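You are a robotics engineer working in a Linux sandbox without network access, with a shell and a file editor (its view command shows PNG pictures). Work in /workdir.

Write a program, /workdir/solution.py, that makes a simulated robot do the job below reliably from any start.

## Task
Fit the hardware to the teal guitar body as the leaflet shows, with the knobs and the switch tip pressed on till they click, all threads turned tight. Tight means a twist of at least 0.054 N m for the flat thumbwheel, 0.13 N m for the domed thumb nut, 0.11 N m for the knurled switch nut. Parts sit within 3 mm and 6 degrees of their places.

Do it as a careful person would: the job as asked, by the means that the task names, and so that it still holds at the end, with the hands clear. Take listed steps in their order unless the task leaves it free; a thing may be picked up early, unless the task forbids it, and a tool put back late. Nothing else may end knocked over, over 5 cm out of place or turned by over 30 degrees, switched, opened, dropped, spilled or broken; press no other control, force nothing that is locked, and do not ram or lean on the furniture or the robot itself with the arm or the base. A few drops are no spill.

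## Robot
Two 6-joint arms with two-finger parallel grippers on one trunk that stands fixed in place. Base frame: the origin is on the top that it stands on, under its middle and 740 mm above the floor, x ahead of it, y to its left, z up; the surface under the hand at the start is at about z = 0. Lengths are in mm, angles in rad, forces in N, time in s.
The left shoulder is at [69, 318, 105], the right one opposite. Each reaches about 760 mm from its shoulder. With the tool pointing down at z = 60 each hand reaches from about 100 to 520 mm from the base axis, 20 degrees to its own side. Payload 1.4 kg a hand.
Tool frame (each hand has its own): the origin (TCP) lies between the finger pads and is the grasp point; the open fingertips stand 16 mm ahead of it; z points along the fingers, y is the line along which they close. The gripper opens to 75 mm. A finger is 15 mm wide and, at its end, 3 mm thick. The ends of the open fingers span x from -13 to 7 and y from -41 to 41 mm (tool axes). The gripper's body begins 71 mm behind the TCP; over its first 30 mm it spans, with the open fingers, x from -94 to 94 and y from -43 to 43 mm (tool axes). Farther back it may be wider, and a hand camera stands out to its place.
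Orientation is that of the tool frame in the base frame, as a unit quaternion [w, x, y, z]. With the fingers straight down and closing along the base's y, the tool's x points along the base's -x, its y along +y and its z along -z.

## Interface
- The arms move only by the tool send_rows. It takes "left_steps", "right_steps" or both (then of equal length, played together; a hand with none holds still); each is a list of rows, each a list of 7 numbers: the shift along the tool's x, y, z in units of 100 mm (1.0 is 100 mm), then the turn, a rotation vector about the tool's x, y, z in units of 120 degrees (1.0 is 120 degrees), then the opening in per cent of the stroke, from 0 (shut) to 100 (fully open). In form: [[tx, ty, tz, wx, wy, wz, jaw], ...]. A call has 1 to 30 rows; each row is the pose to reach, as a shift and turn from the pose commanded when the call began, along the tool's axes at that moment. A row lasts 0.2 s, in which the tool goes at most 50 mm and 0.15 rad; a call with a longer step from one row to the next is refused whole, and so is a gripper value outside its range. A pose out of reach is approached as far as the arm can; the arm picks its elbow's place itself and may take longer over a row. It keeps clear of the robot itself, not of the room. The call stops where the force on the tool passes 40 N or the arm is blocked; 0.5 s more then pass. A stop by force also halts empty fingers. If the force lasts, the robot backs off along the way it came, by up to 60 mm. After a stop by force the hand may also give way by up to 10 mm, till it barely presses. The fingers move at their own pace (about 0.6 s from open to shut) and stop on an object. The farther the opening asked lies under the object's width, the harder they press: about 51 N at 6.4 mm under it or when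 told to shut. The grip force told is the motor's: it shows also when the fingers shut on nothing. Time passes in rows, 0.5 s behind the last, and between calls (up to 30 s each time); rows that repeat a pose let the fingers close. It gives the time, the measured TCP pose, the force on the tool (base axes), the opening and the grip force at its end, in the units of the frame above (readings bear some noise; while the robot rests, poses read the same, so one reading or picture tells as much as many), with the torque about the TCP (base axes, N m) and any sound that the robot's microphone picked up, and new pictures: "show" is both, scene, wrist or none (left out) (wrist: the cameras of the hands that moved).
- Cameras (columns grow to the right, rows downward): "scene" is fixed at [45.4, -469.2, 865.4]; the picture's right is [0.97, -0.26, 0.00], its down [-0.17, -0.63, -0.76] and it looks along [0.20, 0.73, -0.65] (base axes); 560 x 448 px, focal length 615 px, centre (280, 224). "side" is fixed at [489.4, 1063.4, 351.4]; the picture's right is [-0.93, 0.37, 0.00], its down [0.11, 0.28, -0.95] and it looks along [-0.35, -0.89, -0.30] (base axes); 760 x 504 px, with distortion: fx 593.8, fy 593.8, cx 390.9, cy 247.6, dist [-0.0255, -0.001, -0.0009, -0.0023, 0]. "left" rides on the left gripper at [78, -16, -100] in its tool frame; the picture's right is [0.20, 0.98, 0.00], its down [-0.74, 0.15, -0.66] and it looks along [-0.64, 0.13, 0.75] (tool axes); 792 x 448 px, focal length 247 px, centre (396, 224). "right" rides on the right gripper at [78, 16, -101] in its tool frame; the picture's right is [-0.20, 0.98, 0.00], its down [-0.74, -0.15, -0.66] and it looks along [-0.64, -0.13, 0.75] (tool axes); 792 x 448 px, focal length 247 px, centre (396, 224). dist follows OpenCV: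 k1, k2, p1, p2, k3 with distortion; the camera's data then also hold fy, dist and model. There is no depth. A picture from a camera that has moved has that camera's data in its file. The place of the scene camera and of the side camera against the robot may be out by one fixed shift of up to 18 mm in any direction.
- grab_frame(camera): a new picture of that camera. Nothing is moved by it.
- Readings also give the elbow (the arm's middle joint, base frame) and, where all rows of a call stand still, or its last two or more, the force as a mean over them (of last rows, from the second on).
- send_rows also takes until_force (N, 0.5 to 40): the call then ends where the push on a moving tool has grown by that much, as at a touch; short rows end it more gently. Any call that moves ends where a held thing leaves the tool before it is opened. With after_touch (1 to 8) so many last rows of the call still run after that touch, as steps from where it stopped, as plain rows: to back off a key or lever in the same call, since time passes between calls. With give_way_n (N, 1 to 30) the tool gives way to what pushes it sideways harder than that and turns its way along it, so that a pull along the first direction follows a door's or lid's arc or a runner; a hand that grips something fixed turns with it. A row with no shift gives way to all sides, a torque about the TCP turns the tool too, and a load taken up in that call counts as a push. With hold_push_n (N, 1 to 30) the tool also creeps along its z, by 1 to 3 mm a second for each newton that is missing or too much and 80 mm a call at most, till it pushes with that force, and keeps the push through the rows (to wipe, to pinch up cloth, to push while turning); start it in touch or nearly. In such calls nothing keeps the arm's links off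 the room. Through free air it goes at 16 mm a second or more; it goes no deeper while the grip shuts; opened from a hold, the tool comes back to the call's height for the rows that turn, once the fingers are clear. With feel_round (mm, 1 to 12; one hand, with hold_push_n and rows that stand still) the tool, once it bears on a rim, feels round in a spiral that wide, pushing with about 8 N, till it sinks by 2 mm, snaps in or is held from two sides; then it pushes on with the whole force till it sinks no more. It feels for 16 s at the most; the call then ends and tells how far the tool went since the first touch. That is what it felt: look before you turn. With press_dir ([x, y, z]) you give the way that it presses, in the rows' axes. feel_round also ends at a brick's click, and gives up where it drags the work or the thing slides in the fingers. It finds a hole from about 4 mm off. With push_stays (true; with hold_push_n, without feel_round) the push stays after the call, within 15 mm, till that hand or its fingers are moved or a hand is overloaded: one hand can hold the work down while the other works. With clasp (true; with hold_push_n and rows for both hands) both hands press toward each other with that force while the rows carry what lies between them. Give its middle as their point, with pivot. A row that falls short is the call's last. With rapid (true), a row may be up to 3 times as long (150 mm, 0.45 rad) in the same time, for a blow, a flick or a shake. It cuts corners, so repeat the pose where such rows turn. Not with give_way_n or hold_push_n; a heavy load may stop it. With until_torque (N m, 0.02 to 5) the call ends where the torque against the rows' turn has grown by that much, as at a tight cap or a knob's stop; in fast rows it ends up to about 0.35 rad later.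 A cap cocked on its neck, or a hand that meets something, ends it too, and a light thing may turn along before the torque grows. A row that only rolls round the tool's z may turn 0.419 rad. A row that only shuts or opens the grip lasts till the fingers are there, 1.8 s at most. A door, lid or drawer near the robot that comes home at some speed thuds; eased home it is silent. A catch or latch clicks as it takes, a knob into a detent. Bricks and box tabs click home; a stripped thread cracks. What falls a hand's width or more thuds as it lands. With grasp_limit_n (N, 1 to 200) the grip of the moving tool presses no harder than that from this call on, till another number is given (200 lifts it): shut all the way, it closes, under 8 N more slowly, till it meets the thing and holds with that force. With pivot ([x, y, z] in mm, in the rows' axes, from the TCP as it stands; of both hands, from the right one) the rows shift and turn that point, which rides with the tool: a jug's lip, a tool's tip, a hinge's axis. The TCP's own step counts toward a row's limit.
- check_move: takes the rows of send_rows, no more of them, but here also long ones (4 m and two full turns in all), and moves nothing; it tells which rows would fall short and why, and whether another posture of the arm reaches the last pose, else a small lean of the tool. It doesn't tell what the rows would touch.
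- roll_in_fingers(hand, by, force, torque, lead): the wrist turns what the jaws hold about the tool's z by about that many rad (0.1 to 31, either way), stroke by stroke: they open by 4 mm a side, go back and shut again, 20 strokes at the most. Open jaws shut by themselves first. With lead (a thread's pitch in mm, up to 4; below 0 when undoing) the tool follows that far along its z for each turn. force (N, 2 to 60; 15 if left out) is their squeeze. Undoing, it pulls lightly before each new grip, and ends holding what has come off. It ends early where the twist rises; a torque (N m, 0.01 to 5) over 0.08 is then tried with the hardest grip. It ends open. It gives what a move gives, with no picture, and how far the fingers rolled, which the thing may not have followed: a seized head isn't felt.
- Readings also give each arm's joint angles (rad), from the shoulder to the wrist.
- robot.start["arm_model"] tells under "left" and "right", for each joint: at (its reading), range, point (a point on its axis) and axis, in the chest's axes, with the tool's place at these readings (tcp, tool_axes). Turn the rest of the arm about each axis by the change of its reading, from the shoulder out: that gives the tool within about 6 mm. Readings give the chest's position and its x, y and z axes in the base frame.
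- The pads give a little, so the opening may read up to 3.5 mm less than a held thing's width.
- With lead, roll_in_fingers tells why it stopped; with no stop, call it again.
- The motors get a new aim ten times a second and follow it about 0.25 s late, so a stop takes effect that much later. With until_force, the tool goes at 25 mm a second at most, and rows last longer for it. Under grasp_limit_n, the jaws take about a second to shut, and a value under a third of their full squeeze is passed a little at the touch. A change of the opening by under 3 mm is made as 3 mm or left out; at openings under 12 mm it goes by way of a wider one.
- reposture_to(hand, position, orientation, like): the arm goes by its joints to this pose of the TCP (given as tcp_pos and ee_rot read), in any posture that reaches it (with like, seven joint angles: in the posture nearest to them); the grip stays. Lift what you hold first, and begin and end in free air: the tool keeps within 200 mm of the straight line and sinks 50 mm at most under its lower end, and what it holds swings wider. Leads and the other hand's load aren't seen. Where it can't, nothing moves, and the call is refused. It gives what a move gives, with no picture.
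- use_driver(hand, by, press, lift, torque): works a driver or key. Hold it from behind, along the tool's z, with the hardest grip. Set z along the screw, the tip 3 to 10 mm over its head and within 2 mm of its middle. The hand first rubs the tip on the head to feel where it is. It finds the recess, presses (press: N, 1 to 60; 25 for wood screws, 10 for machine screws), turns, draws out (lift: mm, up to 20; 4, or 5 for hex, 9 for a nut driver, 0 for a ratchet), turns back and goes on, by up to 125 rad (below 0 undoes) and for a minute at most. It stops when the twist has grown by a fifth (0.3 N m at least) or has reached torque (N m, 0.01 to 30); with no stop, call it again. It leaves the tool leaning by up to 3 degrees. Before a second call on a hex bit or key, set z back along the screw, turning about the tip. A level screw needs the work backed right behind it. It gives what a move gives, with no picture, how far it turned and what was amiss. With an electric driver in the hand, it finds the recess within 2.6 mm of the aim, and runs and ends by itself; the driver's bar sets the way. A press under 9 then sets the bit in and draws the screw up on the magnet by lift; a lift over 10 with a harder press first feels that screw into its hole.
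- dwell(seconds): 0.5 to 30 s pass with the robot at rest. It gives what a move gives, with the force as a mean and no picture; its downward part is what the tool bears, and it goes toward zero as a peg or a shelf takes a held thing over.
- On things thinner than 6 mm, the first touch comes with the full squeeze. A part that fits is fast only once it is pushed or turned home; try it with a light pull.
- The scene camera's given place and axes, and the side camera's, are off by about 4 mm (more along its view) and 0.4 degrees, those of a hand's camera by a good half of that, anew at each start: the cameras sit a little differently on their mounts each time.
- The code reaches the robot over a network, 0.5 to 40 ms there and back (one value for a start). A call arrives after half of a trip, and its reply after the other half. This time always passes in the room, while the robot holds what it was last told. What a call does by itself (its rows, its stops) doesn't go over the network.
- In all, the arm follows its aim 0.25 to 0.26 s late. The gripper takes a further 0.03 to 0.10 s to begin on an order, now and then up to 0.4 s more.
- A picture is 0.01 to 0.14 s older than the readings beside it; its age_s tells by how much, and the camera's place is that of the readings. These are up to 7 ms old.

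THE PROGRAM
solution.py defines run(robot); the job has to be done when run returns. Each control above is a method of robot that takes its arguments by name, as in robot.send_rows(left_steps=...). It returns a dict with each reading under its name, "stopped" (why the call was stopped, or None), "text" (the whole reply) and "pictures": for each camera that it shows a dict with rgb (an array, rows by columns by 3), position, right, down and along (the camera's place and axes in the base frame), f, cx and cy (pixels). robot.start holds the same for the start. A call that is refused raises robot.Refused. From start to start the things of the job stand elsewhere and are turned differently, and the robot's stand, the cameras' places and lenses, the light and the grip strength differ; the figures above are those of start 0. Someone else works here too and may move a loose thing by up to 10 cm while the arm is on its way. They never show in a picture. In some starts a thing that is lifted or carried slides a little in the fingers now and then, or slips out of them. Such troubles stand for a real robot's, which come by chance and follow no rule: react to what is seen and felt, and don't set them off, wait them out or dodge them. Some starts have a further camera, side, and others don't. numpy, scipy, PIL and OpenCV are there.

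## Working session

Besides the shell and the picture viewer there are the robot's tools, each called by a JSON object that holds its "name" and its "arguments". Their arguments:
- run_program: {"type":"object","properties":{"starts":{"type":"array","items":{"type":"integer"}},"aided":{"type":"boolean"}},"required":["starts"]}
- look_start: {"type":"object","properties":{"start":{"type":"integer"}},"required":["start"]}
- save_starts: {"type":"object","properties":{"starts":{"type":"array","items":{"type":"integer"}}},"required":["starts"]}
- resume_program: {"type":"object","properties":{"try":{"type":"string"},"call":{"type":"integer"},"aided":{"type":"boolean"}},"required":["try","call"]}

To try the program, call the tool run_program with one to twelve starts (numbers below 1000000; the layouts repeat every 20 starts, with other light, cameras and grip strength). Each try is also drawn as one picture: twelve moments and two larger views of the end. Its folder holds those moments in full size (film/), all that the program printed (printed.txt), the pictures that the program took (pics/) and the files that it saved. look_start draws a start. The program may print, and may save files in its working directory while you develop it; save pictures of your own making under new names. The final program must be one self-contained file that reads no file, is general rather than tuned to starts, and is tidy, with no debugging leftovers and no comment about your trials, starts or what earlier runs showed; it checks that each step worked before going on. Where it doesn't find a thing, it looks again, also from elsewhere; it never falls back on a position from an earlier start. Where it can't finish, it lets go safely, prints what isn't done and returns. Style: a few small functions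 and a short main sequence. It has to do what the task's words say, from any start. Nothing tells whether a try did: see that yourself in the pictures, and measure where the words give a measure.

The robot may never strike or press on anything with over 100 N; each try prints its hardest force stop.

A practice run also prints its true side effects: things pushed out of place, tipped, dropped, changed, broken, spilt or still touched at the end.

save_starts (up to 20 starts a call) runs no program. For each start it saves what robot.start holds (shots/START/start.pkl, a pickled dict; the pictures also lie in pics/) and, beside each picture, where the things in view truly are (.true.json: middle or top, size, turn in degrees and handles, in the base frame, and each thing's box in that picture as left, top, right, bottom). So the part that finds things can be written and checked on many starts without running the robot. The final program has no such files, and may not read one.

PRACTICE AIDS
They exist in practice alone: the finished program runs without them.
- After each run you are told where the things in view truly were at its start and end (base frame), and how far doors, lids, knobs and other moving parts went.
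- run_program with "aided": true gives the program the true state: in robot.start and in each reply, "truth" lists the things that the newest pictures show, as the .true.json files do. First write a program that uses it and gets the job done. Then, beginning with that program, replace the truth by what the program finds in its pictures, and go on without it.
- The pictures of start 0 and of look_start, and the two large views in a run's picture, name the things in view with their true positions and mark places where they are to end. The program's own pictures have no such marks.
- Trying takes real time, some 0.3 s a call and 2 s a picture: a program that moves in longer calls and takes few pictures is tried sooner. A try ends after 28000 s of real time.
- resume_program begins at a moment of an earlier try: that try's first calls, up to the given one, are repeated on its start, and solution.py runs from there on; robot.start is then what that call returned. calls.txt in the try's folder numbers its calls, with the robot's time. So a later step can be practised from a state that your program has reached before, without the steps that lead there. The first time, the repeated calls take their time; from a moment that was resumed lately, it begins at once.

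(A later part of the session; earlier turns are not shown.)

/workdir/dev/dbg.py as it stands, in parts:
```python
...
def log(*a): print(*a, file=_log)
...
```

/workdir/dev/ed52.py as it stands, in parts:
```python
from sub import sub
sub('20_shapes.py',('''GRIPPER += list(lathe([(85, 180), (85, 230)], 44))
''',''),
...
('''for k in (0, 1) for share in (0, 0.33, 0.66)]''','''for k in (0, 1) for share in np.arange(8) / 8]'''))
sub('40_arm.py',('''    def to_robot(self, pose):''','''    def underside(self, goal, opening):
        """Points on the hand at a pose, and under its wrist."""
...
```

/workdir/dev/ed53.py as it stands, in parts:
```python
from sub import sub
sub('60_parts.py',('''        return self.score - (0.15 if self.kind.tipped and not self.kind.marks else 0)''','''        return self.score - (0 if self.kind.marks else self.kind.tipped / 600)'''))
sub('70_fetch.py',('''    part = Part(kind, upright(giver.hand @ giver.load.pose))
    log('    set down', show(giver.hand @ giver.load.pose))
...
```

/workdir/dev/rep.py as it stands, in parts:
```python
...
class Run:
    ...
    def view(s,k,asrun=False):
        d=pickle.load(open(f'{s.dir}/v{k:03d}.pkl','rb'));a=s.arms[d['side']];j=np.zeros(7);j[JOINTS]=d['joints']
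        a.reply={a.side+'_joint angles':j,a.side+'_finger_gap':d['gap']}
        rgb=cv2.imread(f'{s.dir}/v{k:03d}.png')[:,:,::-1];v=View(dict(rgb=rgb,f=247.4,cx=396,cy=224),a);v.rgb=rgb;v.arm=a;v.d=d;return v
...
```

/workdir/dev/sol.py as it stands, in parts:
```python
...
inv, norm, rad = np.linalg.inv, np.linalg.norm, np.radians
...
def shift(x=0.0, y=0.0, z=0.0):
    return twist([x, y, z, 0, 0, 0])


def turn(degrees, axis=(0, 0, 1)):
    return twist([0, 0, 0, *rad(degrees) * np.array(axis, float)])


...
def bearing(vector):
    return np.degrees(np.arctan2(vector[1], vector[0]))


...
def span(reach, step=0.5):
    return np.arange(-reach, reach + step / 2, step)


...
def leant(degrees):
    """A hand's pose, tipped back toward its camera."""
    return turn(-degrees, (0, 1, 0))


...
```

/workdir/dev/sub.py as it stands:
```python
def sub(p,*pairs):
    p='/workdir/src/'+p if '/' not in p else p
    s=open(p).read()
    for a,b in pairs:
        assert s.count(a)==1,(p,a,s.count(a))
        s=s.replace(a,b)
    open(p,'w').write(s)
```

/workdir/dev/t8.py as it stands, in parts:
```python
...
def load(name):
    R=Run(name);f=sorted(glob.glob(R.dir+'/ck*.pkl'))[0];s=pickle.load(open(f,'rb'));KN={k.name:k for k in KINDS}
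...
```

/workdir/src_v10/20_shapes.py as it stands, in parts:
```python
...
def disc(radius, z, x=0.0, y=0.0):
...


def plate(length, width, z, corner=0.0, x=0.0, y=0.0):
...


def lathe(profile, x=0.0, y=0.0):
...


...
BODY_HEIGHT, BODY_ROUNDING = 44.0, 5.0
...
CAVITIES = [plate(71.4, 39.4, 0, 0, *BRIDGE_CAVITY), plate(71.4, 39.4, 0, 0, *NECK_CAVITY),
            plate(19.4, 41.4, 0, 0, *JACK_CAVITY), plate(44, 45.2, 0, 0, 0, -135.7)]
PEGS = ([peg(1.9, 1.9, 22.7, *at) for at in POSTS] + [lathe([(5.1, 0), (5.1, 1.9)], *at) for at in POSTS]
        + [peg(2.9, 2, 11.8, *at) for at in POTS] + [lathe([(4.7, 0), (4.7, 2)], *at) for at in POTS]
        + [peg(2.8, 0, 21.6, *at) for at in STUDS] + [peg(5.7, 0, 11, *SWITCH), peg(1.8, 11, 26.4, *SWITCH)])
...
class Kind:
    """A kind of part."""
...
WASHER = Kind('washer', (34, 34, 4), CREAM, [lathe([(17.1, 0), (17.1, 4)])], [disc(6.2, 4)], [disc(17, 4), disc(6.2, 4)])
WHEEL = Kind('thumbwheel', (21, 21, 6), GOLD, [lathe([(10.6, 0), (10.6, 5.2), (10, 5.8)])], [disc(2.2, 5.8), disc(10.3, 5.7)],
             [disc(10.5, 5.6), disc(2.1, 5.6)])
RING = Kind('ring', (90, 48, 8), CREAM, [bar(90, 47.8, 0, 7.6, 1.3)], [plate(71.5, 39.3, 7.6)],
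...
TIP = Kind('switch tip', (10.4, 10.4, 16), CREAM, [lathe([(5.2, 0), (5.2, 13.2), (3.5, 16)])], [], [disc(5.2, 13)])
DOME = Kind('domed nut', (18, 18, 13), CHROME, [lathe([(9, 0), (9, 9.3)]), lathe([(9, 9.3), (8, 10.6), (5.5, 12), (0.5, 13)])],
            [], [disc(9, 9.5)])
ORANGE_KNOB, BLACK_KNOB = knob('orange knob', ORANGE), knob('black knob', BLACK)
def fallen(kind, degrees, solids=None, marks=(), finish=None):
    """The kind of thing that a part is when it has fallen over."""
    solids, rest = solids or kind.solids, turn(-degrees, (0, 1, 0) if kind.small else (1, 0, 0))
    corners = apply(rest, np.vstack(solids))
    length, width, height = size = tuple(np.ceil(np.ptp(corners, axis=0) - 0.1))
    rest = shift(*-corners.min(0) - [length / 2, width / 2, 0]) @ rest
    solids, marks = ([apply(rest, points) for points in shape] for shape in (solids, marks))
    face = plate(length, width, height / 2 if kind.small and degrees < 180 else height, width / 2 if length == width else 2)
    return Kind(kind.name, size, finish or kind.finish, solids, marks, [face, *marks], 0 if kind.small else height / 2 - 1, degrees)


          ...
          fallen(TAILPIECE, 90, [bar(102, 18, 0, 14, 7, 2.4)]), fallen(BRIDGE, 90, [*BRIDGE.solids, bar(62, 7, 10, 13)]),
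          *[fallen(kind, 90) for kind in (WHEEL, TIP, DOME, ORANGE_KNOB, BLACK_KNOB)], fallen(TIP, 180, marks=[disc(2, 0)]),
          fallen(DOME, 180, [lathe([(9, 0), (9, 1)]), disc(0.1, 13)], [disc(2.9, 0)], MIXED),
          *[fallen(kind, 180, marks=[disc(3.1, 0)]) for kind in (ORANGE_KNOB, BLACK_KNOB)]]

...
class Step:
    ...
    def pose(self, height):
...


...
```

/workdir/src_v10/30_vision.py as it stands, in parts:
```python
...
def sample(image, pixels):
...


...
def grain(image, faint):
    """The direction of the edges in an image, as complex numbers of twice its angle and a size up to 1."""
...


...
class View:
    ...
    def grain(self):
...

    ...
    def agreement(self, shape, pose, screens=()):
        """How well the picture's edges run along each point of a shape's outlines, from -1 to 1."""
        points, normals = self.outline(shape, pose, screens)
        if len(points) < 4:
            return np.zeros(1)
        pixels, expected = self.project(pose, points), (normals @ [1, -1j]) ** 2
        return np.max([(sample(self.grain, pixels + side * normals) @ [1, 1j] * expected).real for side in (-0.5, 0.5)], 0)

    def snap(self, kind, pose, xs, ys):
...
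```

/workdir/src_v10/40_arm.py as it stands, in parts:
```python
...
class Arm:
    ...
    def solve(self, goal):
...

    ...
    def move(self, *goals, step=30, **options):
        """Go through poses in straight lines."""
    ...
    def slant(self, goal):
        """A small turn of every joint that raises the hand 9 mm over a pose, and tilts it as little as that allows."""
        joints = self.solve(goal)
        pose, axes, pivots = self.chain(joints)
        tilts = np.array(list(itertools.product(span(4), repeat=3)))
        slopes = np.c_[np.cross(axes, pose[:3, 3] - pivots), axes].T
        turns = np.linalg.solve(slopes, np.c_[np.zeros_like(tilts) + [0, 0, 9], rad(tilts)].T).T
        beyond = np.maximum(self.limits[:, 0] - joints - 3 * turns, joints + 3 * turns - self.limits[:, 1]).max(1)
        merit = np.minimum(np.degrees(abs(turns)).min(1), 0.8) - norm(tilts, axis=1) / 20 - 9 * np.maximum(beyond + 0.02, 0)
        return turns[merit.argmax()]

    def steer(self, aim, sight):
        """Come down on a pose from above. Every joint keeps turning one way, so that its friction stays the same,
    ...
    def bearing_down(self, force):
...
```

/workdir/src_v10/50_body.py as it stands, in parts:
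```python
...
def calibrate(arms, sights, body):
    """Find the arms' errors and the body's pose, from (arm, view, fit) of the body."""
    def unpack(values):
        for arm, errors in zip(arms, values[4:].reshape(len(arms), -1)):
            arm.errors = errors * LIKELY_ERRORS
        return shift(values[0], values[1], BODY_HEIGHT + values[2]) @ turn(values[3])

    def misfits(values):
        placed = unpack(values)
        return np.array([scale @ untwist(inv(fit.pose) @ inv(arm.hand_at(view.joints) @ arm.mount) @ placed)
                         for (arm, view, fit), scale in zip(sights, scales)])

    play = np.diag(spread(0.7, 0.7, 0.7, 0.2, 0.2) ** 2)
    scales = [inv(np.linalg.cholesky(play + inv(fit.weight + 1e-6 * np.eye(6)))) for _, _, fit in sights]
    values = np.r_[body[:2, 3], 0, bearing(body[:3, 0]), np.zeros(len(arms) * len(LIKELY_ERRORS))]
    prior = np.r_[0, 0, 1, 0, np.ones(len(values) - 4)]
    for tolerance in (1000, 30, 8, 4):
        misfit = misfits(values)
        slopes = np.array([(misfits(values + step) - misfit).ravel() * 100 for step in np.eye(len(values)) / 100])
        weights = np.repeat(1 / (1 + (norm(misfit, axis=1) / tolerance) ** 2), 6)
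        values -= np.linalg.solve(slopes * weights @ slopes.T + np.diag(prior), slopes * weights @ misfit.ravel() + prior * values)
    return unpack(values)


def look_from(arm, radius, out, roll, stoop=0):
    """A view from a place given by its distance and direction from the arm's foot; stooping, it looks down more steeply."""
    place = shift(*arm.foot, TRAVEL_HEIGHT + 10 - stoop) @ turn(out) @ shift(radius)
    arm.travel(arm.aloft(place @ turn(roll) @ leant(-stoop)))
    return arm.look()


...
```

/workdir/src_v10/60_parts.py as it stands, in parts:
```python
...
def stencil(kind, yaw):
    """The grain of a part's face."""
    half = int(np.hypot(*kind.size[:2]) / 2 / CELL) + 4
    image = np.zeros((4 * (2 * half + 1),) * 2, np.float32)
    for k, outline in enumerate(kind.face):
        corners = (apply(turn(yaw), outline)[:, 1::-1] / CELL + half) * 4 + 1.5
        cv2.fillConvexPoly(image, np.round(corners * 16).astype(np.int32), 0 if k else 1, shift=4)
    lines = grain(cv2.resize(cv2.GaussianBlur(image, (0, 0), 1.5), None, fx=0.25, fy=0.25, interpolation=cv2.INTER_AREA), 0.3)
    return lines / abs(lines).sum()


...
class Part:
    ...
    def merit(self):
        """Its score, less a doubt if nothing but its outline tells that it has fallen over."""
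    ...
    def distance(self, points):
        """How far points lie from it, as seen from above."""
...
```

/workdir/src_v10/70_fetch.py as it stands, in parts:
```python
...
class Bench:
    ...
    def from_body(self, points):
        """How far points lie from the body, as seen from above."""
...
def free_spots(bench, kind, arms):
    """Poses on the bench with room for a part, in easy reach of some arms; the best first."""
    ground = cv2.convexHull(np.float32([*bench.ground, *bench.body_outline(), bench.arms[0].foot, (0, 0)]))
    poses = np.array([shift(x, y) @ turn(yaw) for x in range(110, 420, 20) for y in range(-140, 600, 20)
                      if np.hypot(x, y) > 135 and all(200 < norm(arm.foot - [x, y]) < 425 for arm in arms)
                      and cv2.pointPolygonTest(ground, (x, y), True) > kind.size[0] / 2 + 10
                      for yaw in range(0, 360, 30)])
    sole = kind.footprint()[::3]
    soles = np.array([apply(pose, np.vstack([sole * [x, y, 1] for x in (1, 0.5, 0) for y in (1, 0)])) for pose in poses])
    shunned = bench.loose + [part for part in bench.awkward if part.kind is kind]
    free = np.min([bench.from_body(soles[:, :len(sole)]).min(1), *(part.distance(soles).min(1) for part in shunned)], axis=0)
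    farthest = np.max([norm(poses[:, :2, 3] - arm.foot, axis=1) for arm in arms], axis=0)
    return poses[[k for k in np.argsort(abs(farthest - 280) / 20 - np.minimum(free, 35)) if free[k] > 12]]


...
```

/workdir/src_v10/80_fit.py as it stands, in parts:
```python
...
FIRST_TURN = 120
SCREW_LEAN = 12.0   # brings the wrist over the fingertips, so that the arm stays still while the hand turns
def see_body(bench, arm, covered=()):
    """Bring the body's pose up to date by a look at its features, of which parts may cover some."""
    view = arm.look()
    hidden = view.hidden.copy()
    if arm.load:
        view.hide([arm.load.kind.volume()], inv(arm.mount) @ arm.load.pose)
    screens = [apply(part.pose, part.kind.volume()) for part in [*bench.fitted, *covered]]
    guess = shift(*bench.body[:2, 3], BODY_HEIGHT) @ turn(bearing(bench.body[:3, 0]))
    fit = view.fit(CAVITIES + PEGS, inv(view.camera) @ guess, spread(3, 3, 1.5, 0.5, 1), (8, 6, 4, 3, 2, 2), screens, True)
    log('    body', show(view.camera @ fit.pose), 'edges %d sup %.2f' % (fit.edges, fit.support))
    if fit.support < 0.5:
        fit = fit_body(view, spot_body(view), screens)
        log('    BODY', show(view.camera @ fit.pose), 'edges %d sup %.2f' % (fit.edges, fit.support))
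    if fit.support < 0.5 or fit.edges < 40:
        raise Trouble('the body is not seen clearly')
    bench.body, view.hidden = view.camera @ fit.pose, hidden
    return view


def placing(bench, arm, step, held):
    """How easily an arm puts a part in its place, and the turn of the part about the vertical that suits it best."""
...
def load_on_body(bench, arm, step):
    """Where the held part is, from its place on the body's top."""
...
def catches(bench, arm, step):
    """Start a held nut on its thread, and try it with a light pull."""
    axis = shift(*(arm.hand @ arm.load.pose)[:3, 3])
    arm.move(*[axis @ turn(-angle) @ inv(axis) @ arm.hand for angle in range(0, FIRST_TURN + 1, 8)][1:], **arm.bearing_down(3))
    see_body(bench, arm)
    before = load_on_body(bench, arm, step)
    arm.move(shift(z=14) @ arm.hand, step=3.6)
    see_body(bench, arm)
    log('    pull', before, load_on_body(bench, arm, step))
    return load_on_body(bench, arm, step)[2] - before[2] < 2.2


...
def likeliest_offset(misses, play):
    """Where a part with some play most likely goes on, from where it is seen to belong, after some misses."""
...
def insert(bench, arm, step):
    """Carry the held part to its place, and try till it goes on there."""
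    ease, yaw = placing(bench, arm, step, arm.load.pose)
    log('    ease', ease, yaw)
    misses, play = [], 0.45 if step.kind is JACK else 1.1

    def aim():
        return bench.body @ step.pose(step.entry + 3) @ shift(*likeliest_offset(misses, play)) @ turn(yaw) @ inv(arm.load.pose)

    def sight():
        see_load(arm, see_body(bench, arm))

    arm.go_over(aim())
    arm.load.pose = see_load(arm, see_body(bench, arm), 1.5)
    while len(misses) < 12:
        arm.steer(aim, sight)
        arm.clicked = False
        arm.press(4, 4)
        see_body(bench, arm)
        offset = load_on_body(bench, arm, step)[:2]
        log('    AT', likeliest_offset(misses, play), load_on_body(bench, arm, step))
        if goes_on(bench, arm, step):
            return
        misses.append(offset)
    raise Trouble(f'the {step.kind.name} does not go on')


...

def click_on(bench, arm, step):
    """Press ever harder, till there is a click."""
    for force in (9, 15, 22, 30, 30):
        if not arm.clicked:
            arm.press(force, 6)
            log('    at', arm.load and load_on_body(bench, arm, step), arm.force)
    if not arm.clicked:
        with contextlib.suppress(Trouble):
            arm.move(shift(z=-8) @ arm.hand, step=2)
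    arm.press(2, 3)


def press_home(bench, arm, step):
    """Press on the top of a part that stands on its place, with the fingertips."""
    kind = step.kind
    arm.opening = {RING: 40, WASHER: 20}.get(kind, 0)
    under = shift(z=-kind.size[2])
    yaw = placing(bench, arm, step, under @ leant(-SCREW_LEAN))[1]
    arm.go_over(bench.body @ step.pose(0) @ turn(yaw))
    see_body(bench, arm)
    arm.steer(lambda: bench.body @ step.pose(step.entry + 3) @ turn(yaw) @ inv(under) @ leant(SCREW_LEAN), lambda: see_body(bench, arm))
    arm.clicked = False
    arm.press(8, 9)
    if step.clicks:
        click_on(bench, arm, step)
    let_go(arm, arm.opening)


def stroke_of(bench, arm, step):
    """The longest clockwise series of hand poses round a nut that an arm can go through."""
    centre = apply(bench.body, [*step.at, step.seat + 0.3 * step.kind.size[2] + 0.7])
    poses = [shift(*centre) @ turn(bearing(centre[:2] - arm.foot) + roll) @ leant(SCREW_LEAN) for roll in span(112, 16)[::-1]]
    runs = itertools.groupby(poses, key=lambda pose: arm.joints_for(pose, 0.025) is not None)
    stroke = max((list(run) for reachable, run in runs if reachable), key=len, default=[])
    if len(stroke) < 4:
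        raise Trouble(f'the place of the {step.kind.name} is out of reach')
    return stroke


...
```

```bash
cd /workdir/dev; cat > /tmp/ed1.py <<'P'
from sub import sub
sub('20_shapes.py',
 ("""[lathe([(10.6, 0), (10.6, 5.2), (10, 5.8)])], [disc(2.2, 5.8), disc(10.3, 5.7)],
             [disc(10.5, 5.6), disc(2.1, 5.6)])""","""[lathe([(10.6, 0), (10.6, 5.2), (10, 5.8)])],
             [disc(2.2, 5.8), disc(10.3, 5.7)], [disc(10.5, 5.6), disc(2.1, 5.6)])"""),
 ("""CHROME, [lathe([(9, 0), (9, 9.3)]), lathe([(9, 9.3), (8, 10.6), (5.5, 12), (0.5, 13)])],
            [], [disc(9, 9.5)])""","""CHROME,
            [lathe([(9, 0), (9, 9.3)]), lathe([(9, 9.3), (8, 10.6), (5.5, 12), (0.5, 13)])], [], [disc(9, 9.5)])"""),
 ("""    face = plate(length, width, height / 2 if kind.small and degrees < 180 else height, width / 2 if length == width else 2)
    return Kind(kind.name, size, finish or kind.finish, solids, marks, [face, *marks], 0 if kind.small else height / 2 - 1, degrees)
""","""    widest = height / 2 if kind.small and degrees < 180 else height
    face = [plate(length, width, widest, width / 2 if length == width else 2), *marks]
    grip = 0 if kind.small else height / 2 - 1
    return Kind(kind.name, size, finish or kind.finish, solids, marks, face, grip, degrees)
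"""),
 ("""ORANGE_KNOB, BLACK_KNOB)], fallen(TIP, 180, marks=[disc(2, 0)]),
""","""ORANGE_KNOB, BLACK_KNOB)],
          fallen(TIP, 180, marks=[disc(2, 0)]),
"""))
sub('30_vision.py',
 ("""        return np.max([(sample(self.grain, pixels + side * normals) @ [1, 1j] * expected).real for side in (-0.5, 0.5)], 0)
""","""        beside = [sample(self.grain, pixels + side * normals) @ [1, 1j] for side in (-0.5, 0.5)]
        return (beside * expected).real.max(0)
"""))
sub('40_arm.py',
 ("""        merit = np.minimum(np.degrees(abs(turns)).min(1), 0.8) - norm(tilts, axis=1) / 20 - 9 * np.maximum(beyond + 0.02, 0)
        return turns[merit.argmax()]
""","""        least = np.minimum(np.degrees(abs(turns)).min(1), 0.8)
        return turns[np.argmax(least - norm(tilts, axis=1) / 20 - 9 * np.maximum(beyond + 0.02, 0))]
"""))
sub('50_body.py',
 ("""        values -= np.linalg.solve(slopes * weights @ slopes.T + np.diag(prior), slopes * weights @ misfit.ravel() + prior * values)
""","""        weighed = slopes * weights
        values -= np.linalg.solve(weighed @ slopes.T + np.diag(prior), weighed @ misfit.ravel() + prior * values)
"""),
 ('''"""A view from a place given by its distance and direction from the arm's foot; stooping, it looks down more steeply."""''',
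  '''"""A view from some distance and direction from the arm's foot; stooping, the camera looks down more steeply."""'''))
sub('60_parts.py',
 ("""    lines = grain(cv2.resize(cv2.GaussianBlur(image, (0, 0), 1.5), None, fx=0.25, fy=0.25, interpolation=cv2.INTER_AREA), 0.3)
""","""    image = cv2.resize(cv2.GaussianBlur(image, (0, 0), 1.5), None, fx=0.25, fy=0.25, interpolation=cv2.INTER_AREA)
    lines = grain(image, 0.3)
"""))
sub('70_fetch.py',
 ("""    free = np.min([bench.from_body(soles[:, :len(sole)]).min(1), *(part.distance(soles).min(1) for part in shunned)], axis=0)
""","""    free = np.hstack([bench.from_body(soles[:, :len(sole)]), *(part.distance(soles) for part in shunned)]).min(1)
"""))
sub('80_fit.py',
 ("""    guess = shift(*bench.body[:2, 3], BODY_HEIGHT) @ turn(bearing(bench.body[:3, 0]))
    fit = view.fit(CAVITIES + PEGS, inv(view.camera) @ guess, spread""","""    guess = inv(view.camera) @ shift(*bench.body[:2, 3], BODY_HEIGHT) @ turn(bearing(bench.body[:3, 0]))
    fit = view.fit(CAVITIES + PEGS, guess, spread"""),
 ("""    arm.move(*[axis @ turn(-angle) @ inv(axis) @ arm.hand for angle in range(0, FIRST_TURN + 1, 8)][1:], **arm.bearing_down(3))
""","""    poses = [axis @ turn(-angle) @ inv(axis) @ arm.hand for angle in range(8, FIRST_TURN + 1, 8)]
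    arm.move(*poses, **arm.bearing_down(3))
"""),
 ("""    ease, yaw = placing(bench, arm, step, arm.load.pose)
    log('    ease', ease, yaw)
""","""    yaw = placing(bench, arm, step, arm.load.pose)[1]
    log('    ease', *placing(bench, arm, step, arm.load.pose))
"""),
 ("""        return bench.body @ step.pose(step.entry + 3) @ shift(*likeliest_offset(misses, play)) @ turn(yaw) @ inv(arm.load.pose)
""","""        place = bench.body @ step.pose(step.entry + 3) @ shift(*likeliest_offset(misses, play))
        return place @ turn(yaw) @ inv(arm.load.pose)
"""),
 ("def click_on(bench, arm, step):","def click_on(arm):"),
 ("log('    at', arm.load and load_on_body(bench, arm, step), arm.force)","log('    at', arm.hand[2, 3], arm.force)"),
 ("""    arm.steer(lambda: bench.body @ step.pose(step.entry + 3) @ turn(yaw) @ inv(under) @ leant(SCREW_LEAN), lambda: see_body(bench, arm))
""","""    hand = step.pose(step.entry + 3) @ turn(yaw) @ inv(under) @ leant(SCREW_LEAN)
    arm.steer(lambda: bench.body @ hand, lambda: see_body(bench, arm))
"""),
 ("        click_on(bench, arm, step)\n","        click_on(arm)\n"),
 ("""    poses = [shift(*centre) @ turn(bearing(centre[:2] - arm.foot) + roll) @ leant(SCREW_LEAN) for roll in span(112, 16)[::-1]]
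""","""    outward = bearing(centre[:2] - arm.foot)
    poses = [shift(*centre) @ turn(outward - roll) @ leant(SCREW_LEAN) for roll in span(112, 16)]
"""))
sub('90_main.py',("            click_on(bench, arm, step)\n","            click_on(arm)\n"))
P
PYTHONPATH=. python3 /tmp/ed1.py; python3 final.py; awk 'length>122 {print FILENAME": "FNR": "$0}' ../solution.py; python3 build.py dbg.py e_mech.py; python3 -c "
import sol
print(len(sol.FALLEN)); import numpy as np; print(sol.span(112,16))"
```

```text
1625 lines, widest 122
16
[-112.  -96.  -80.  -64.  -48.  -32.  -16.    0.   16.   32.   48.   64.
   80.   96.  112.]
```

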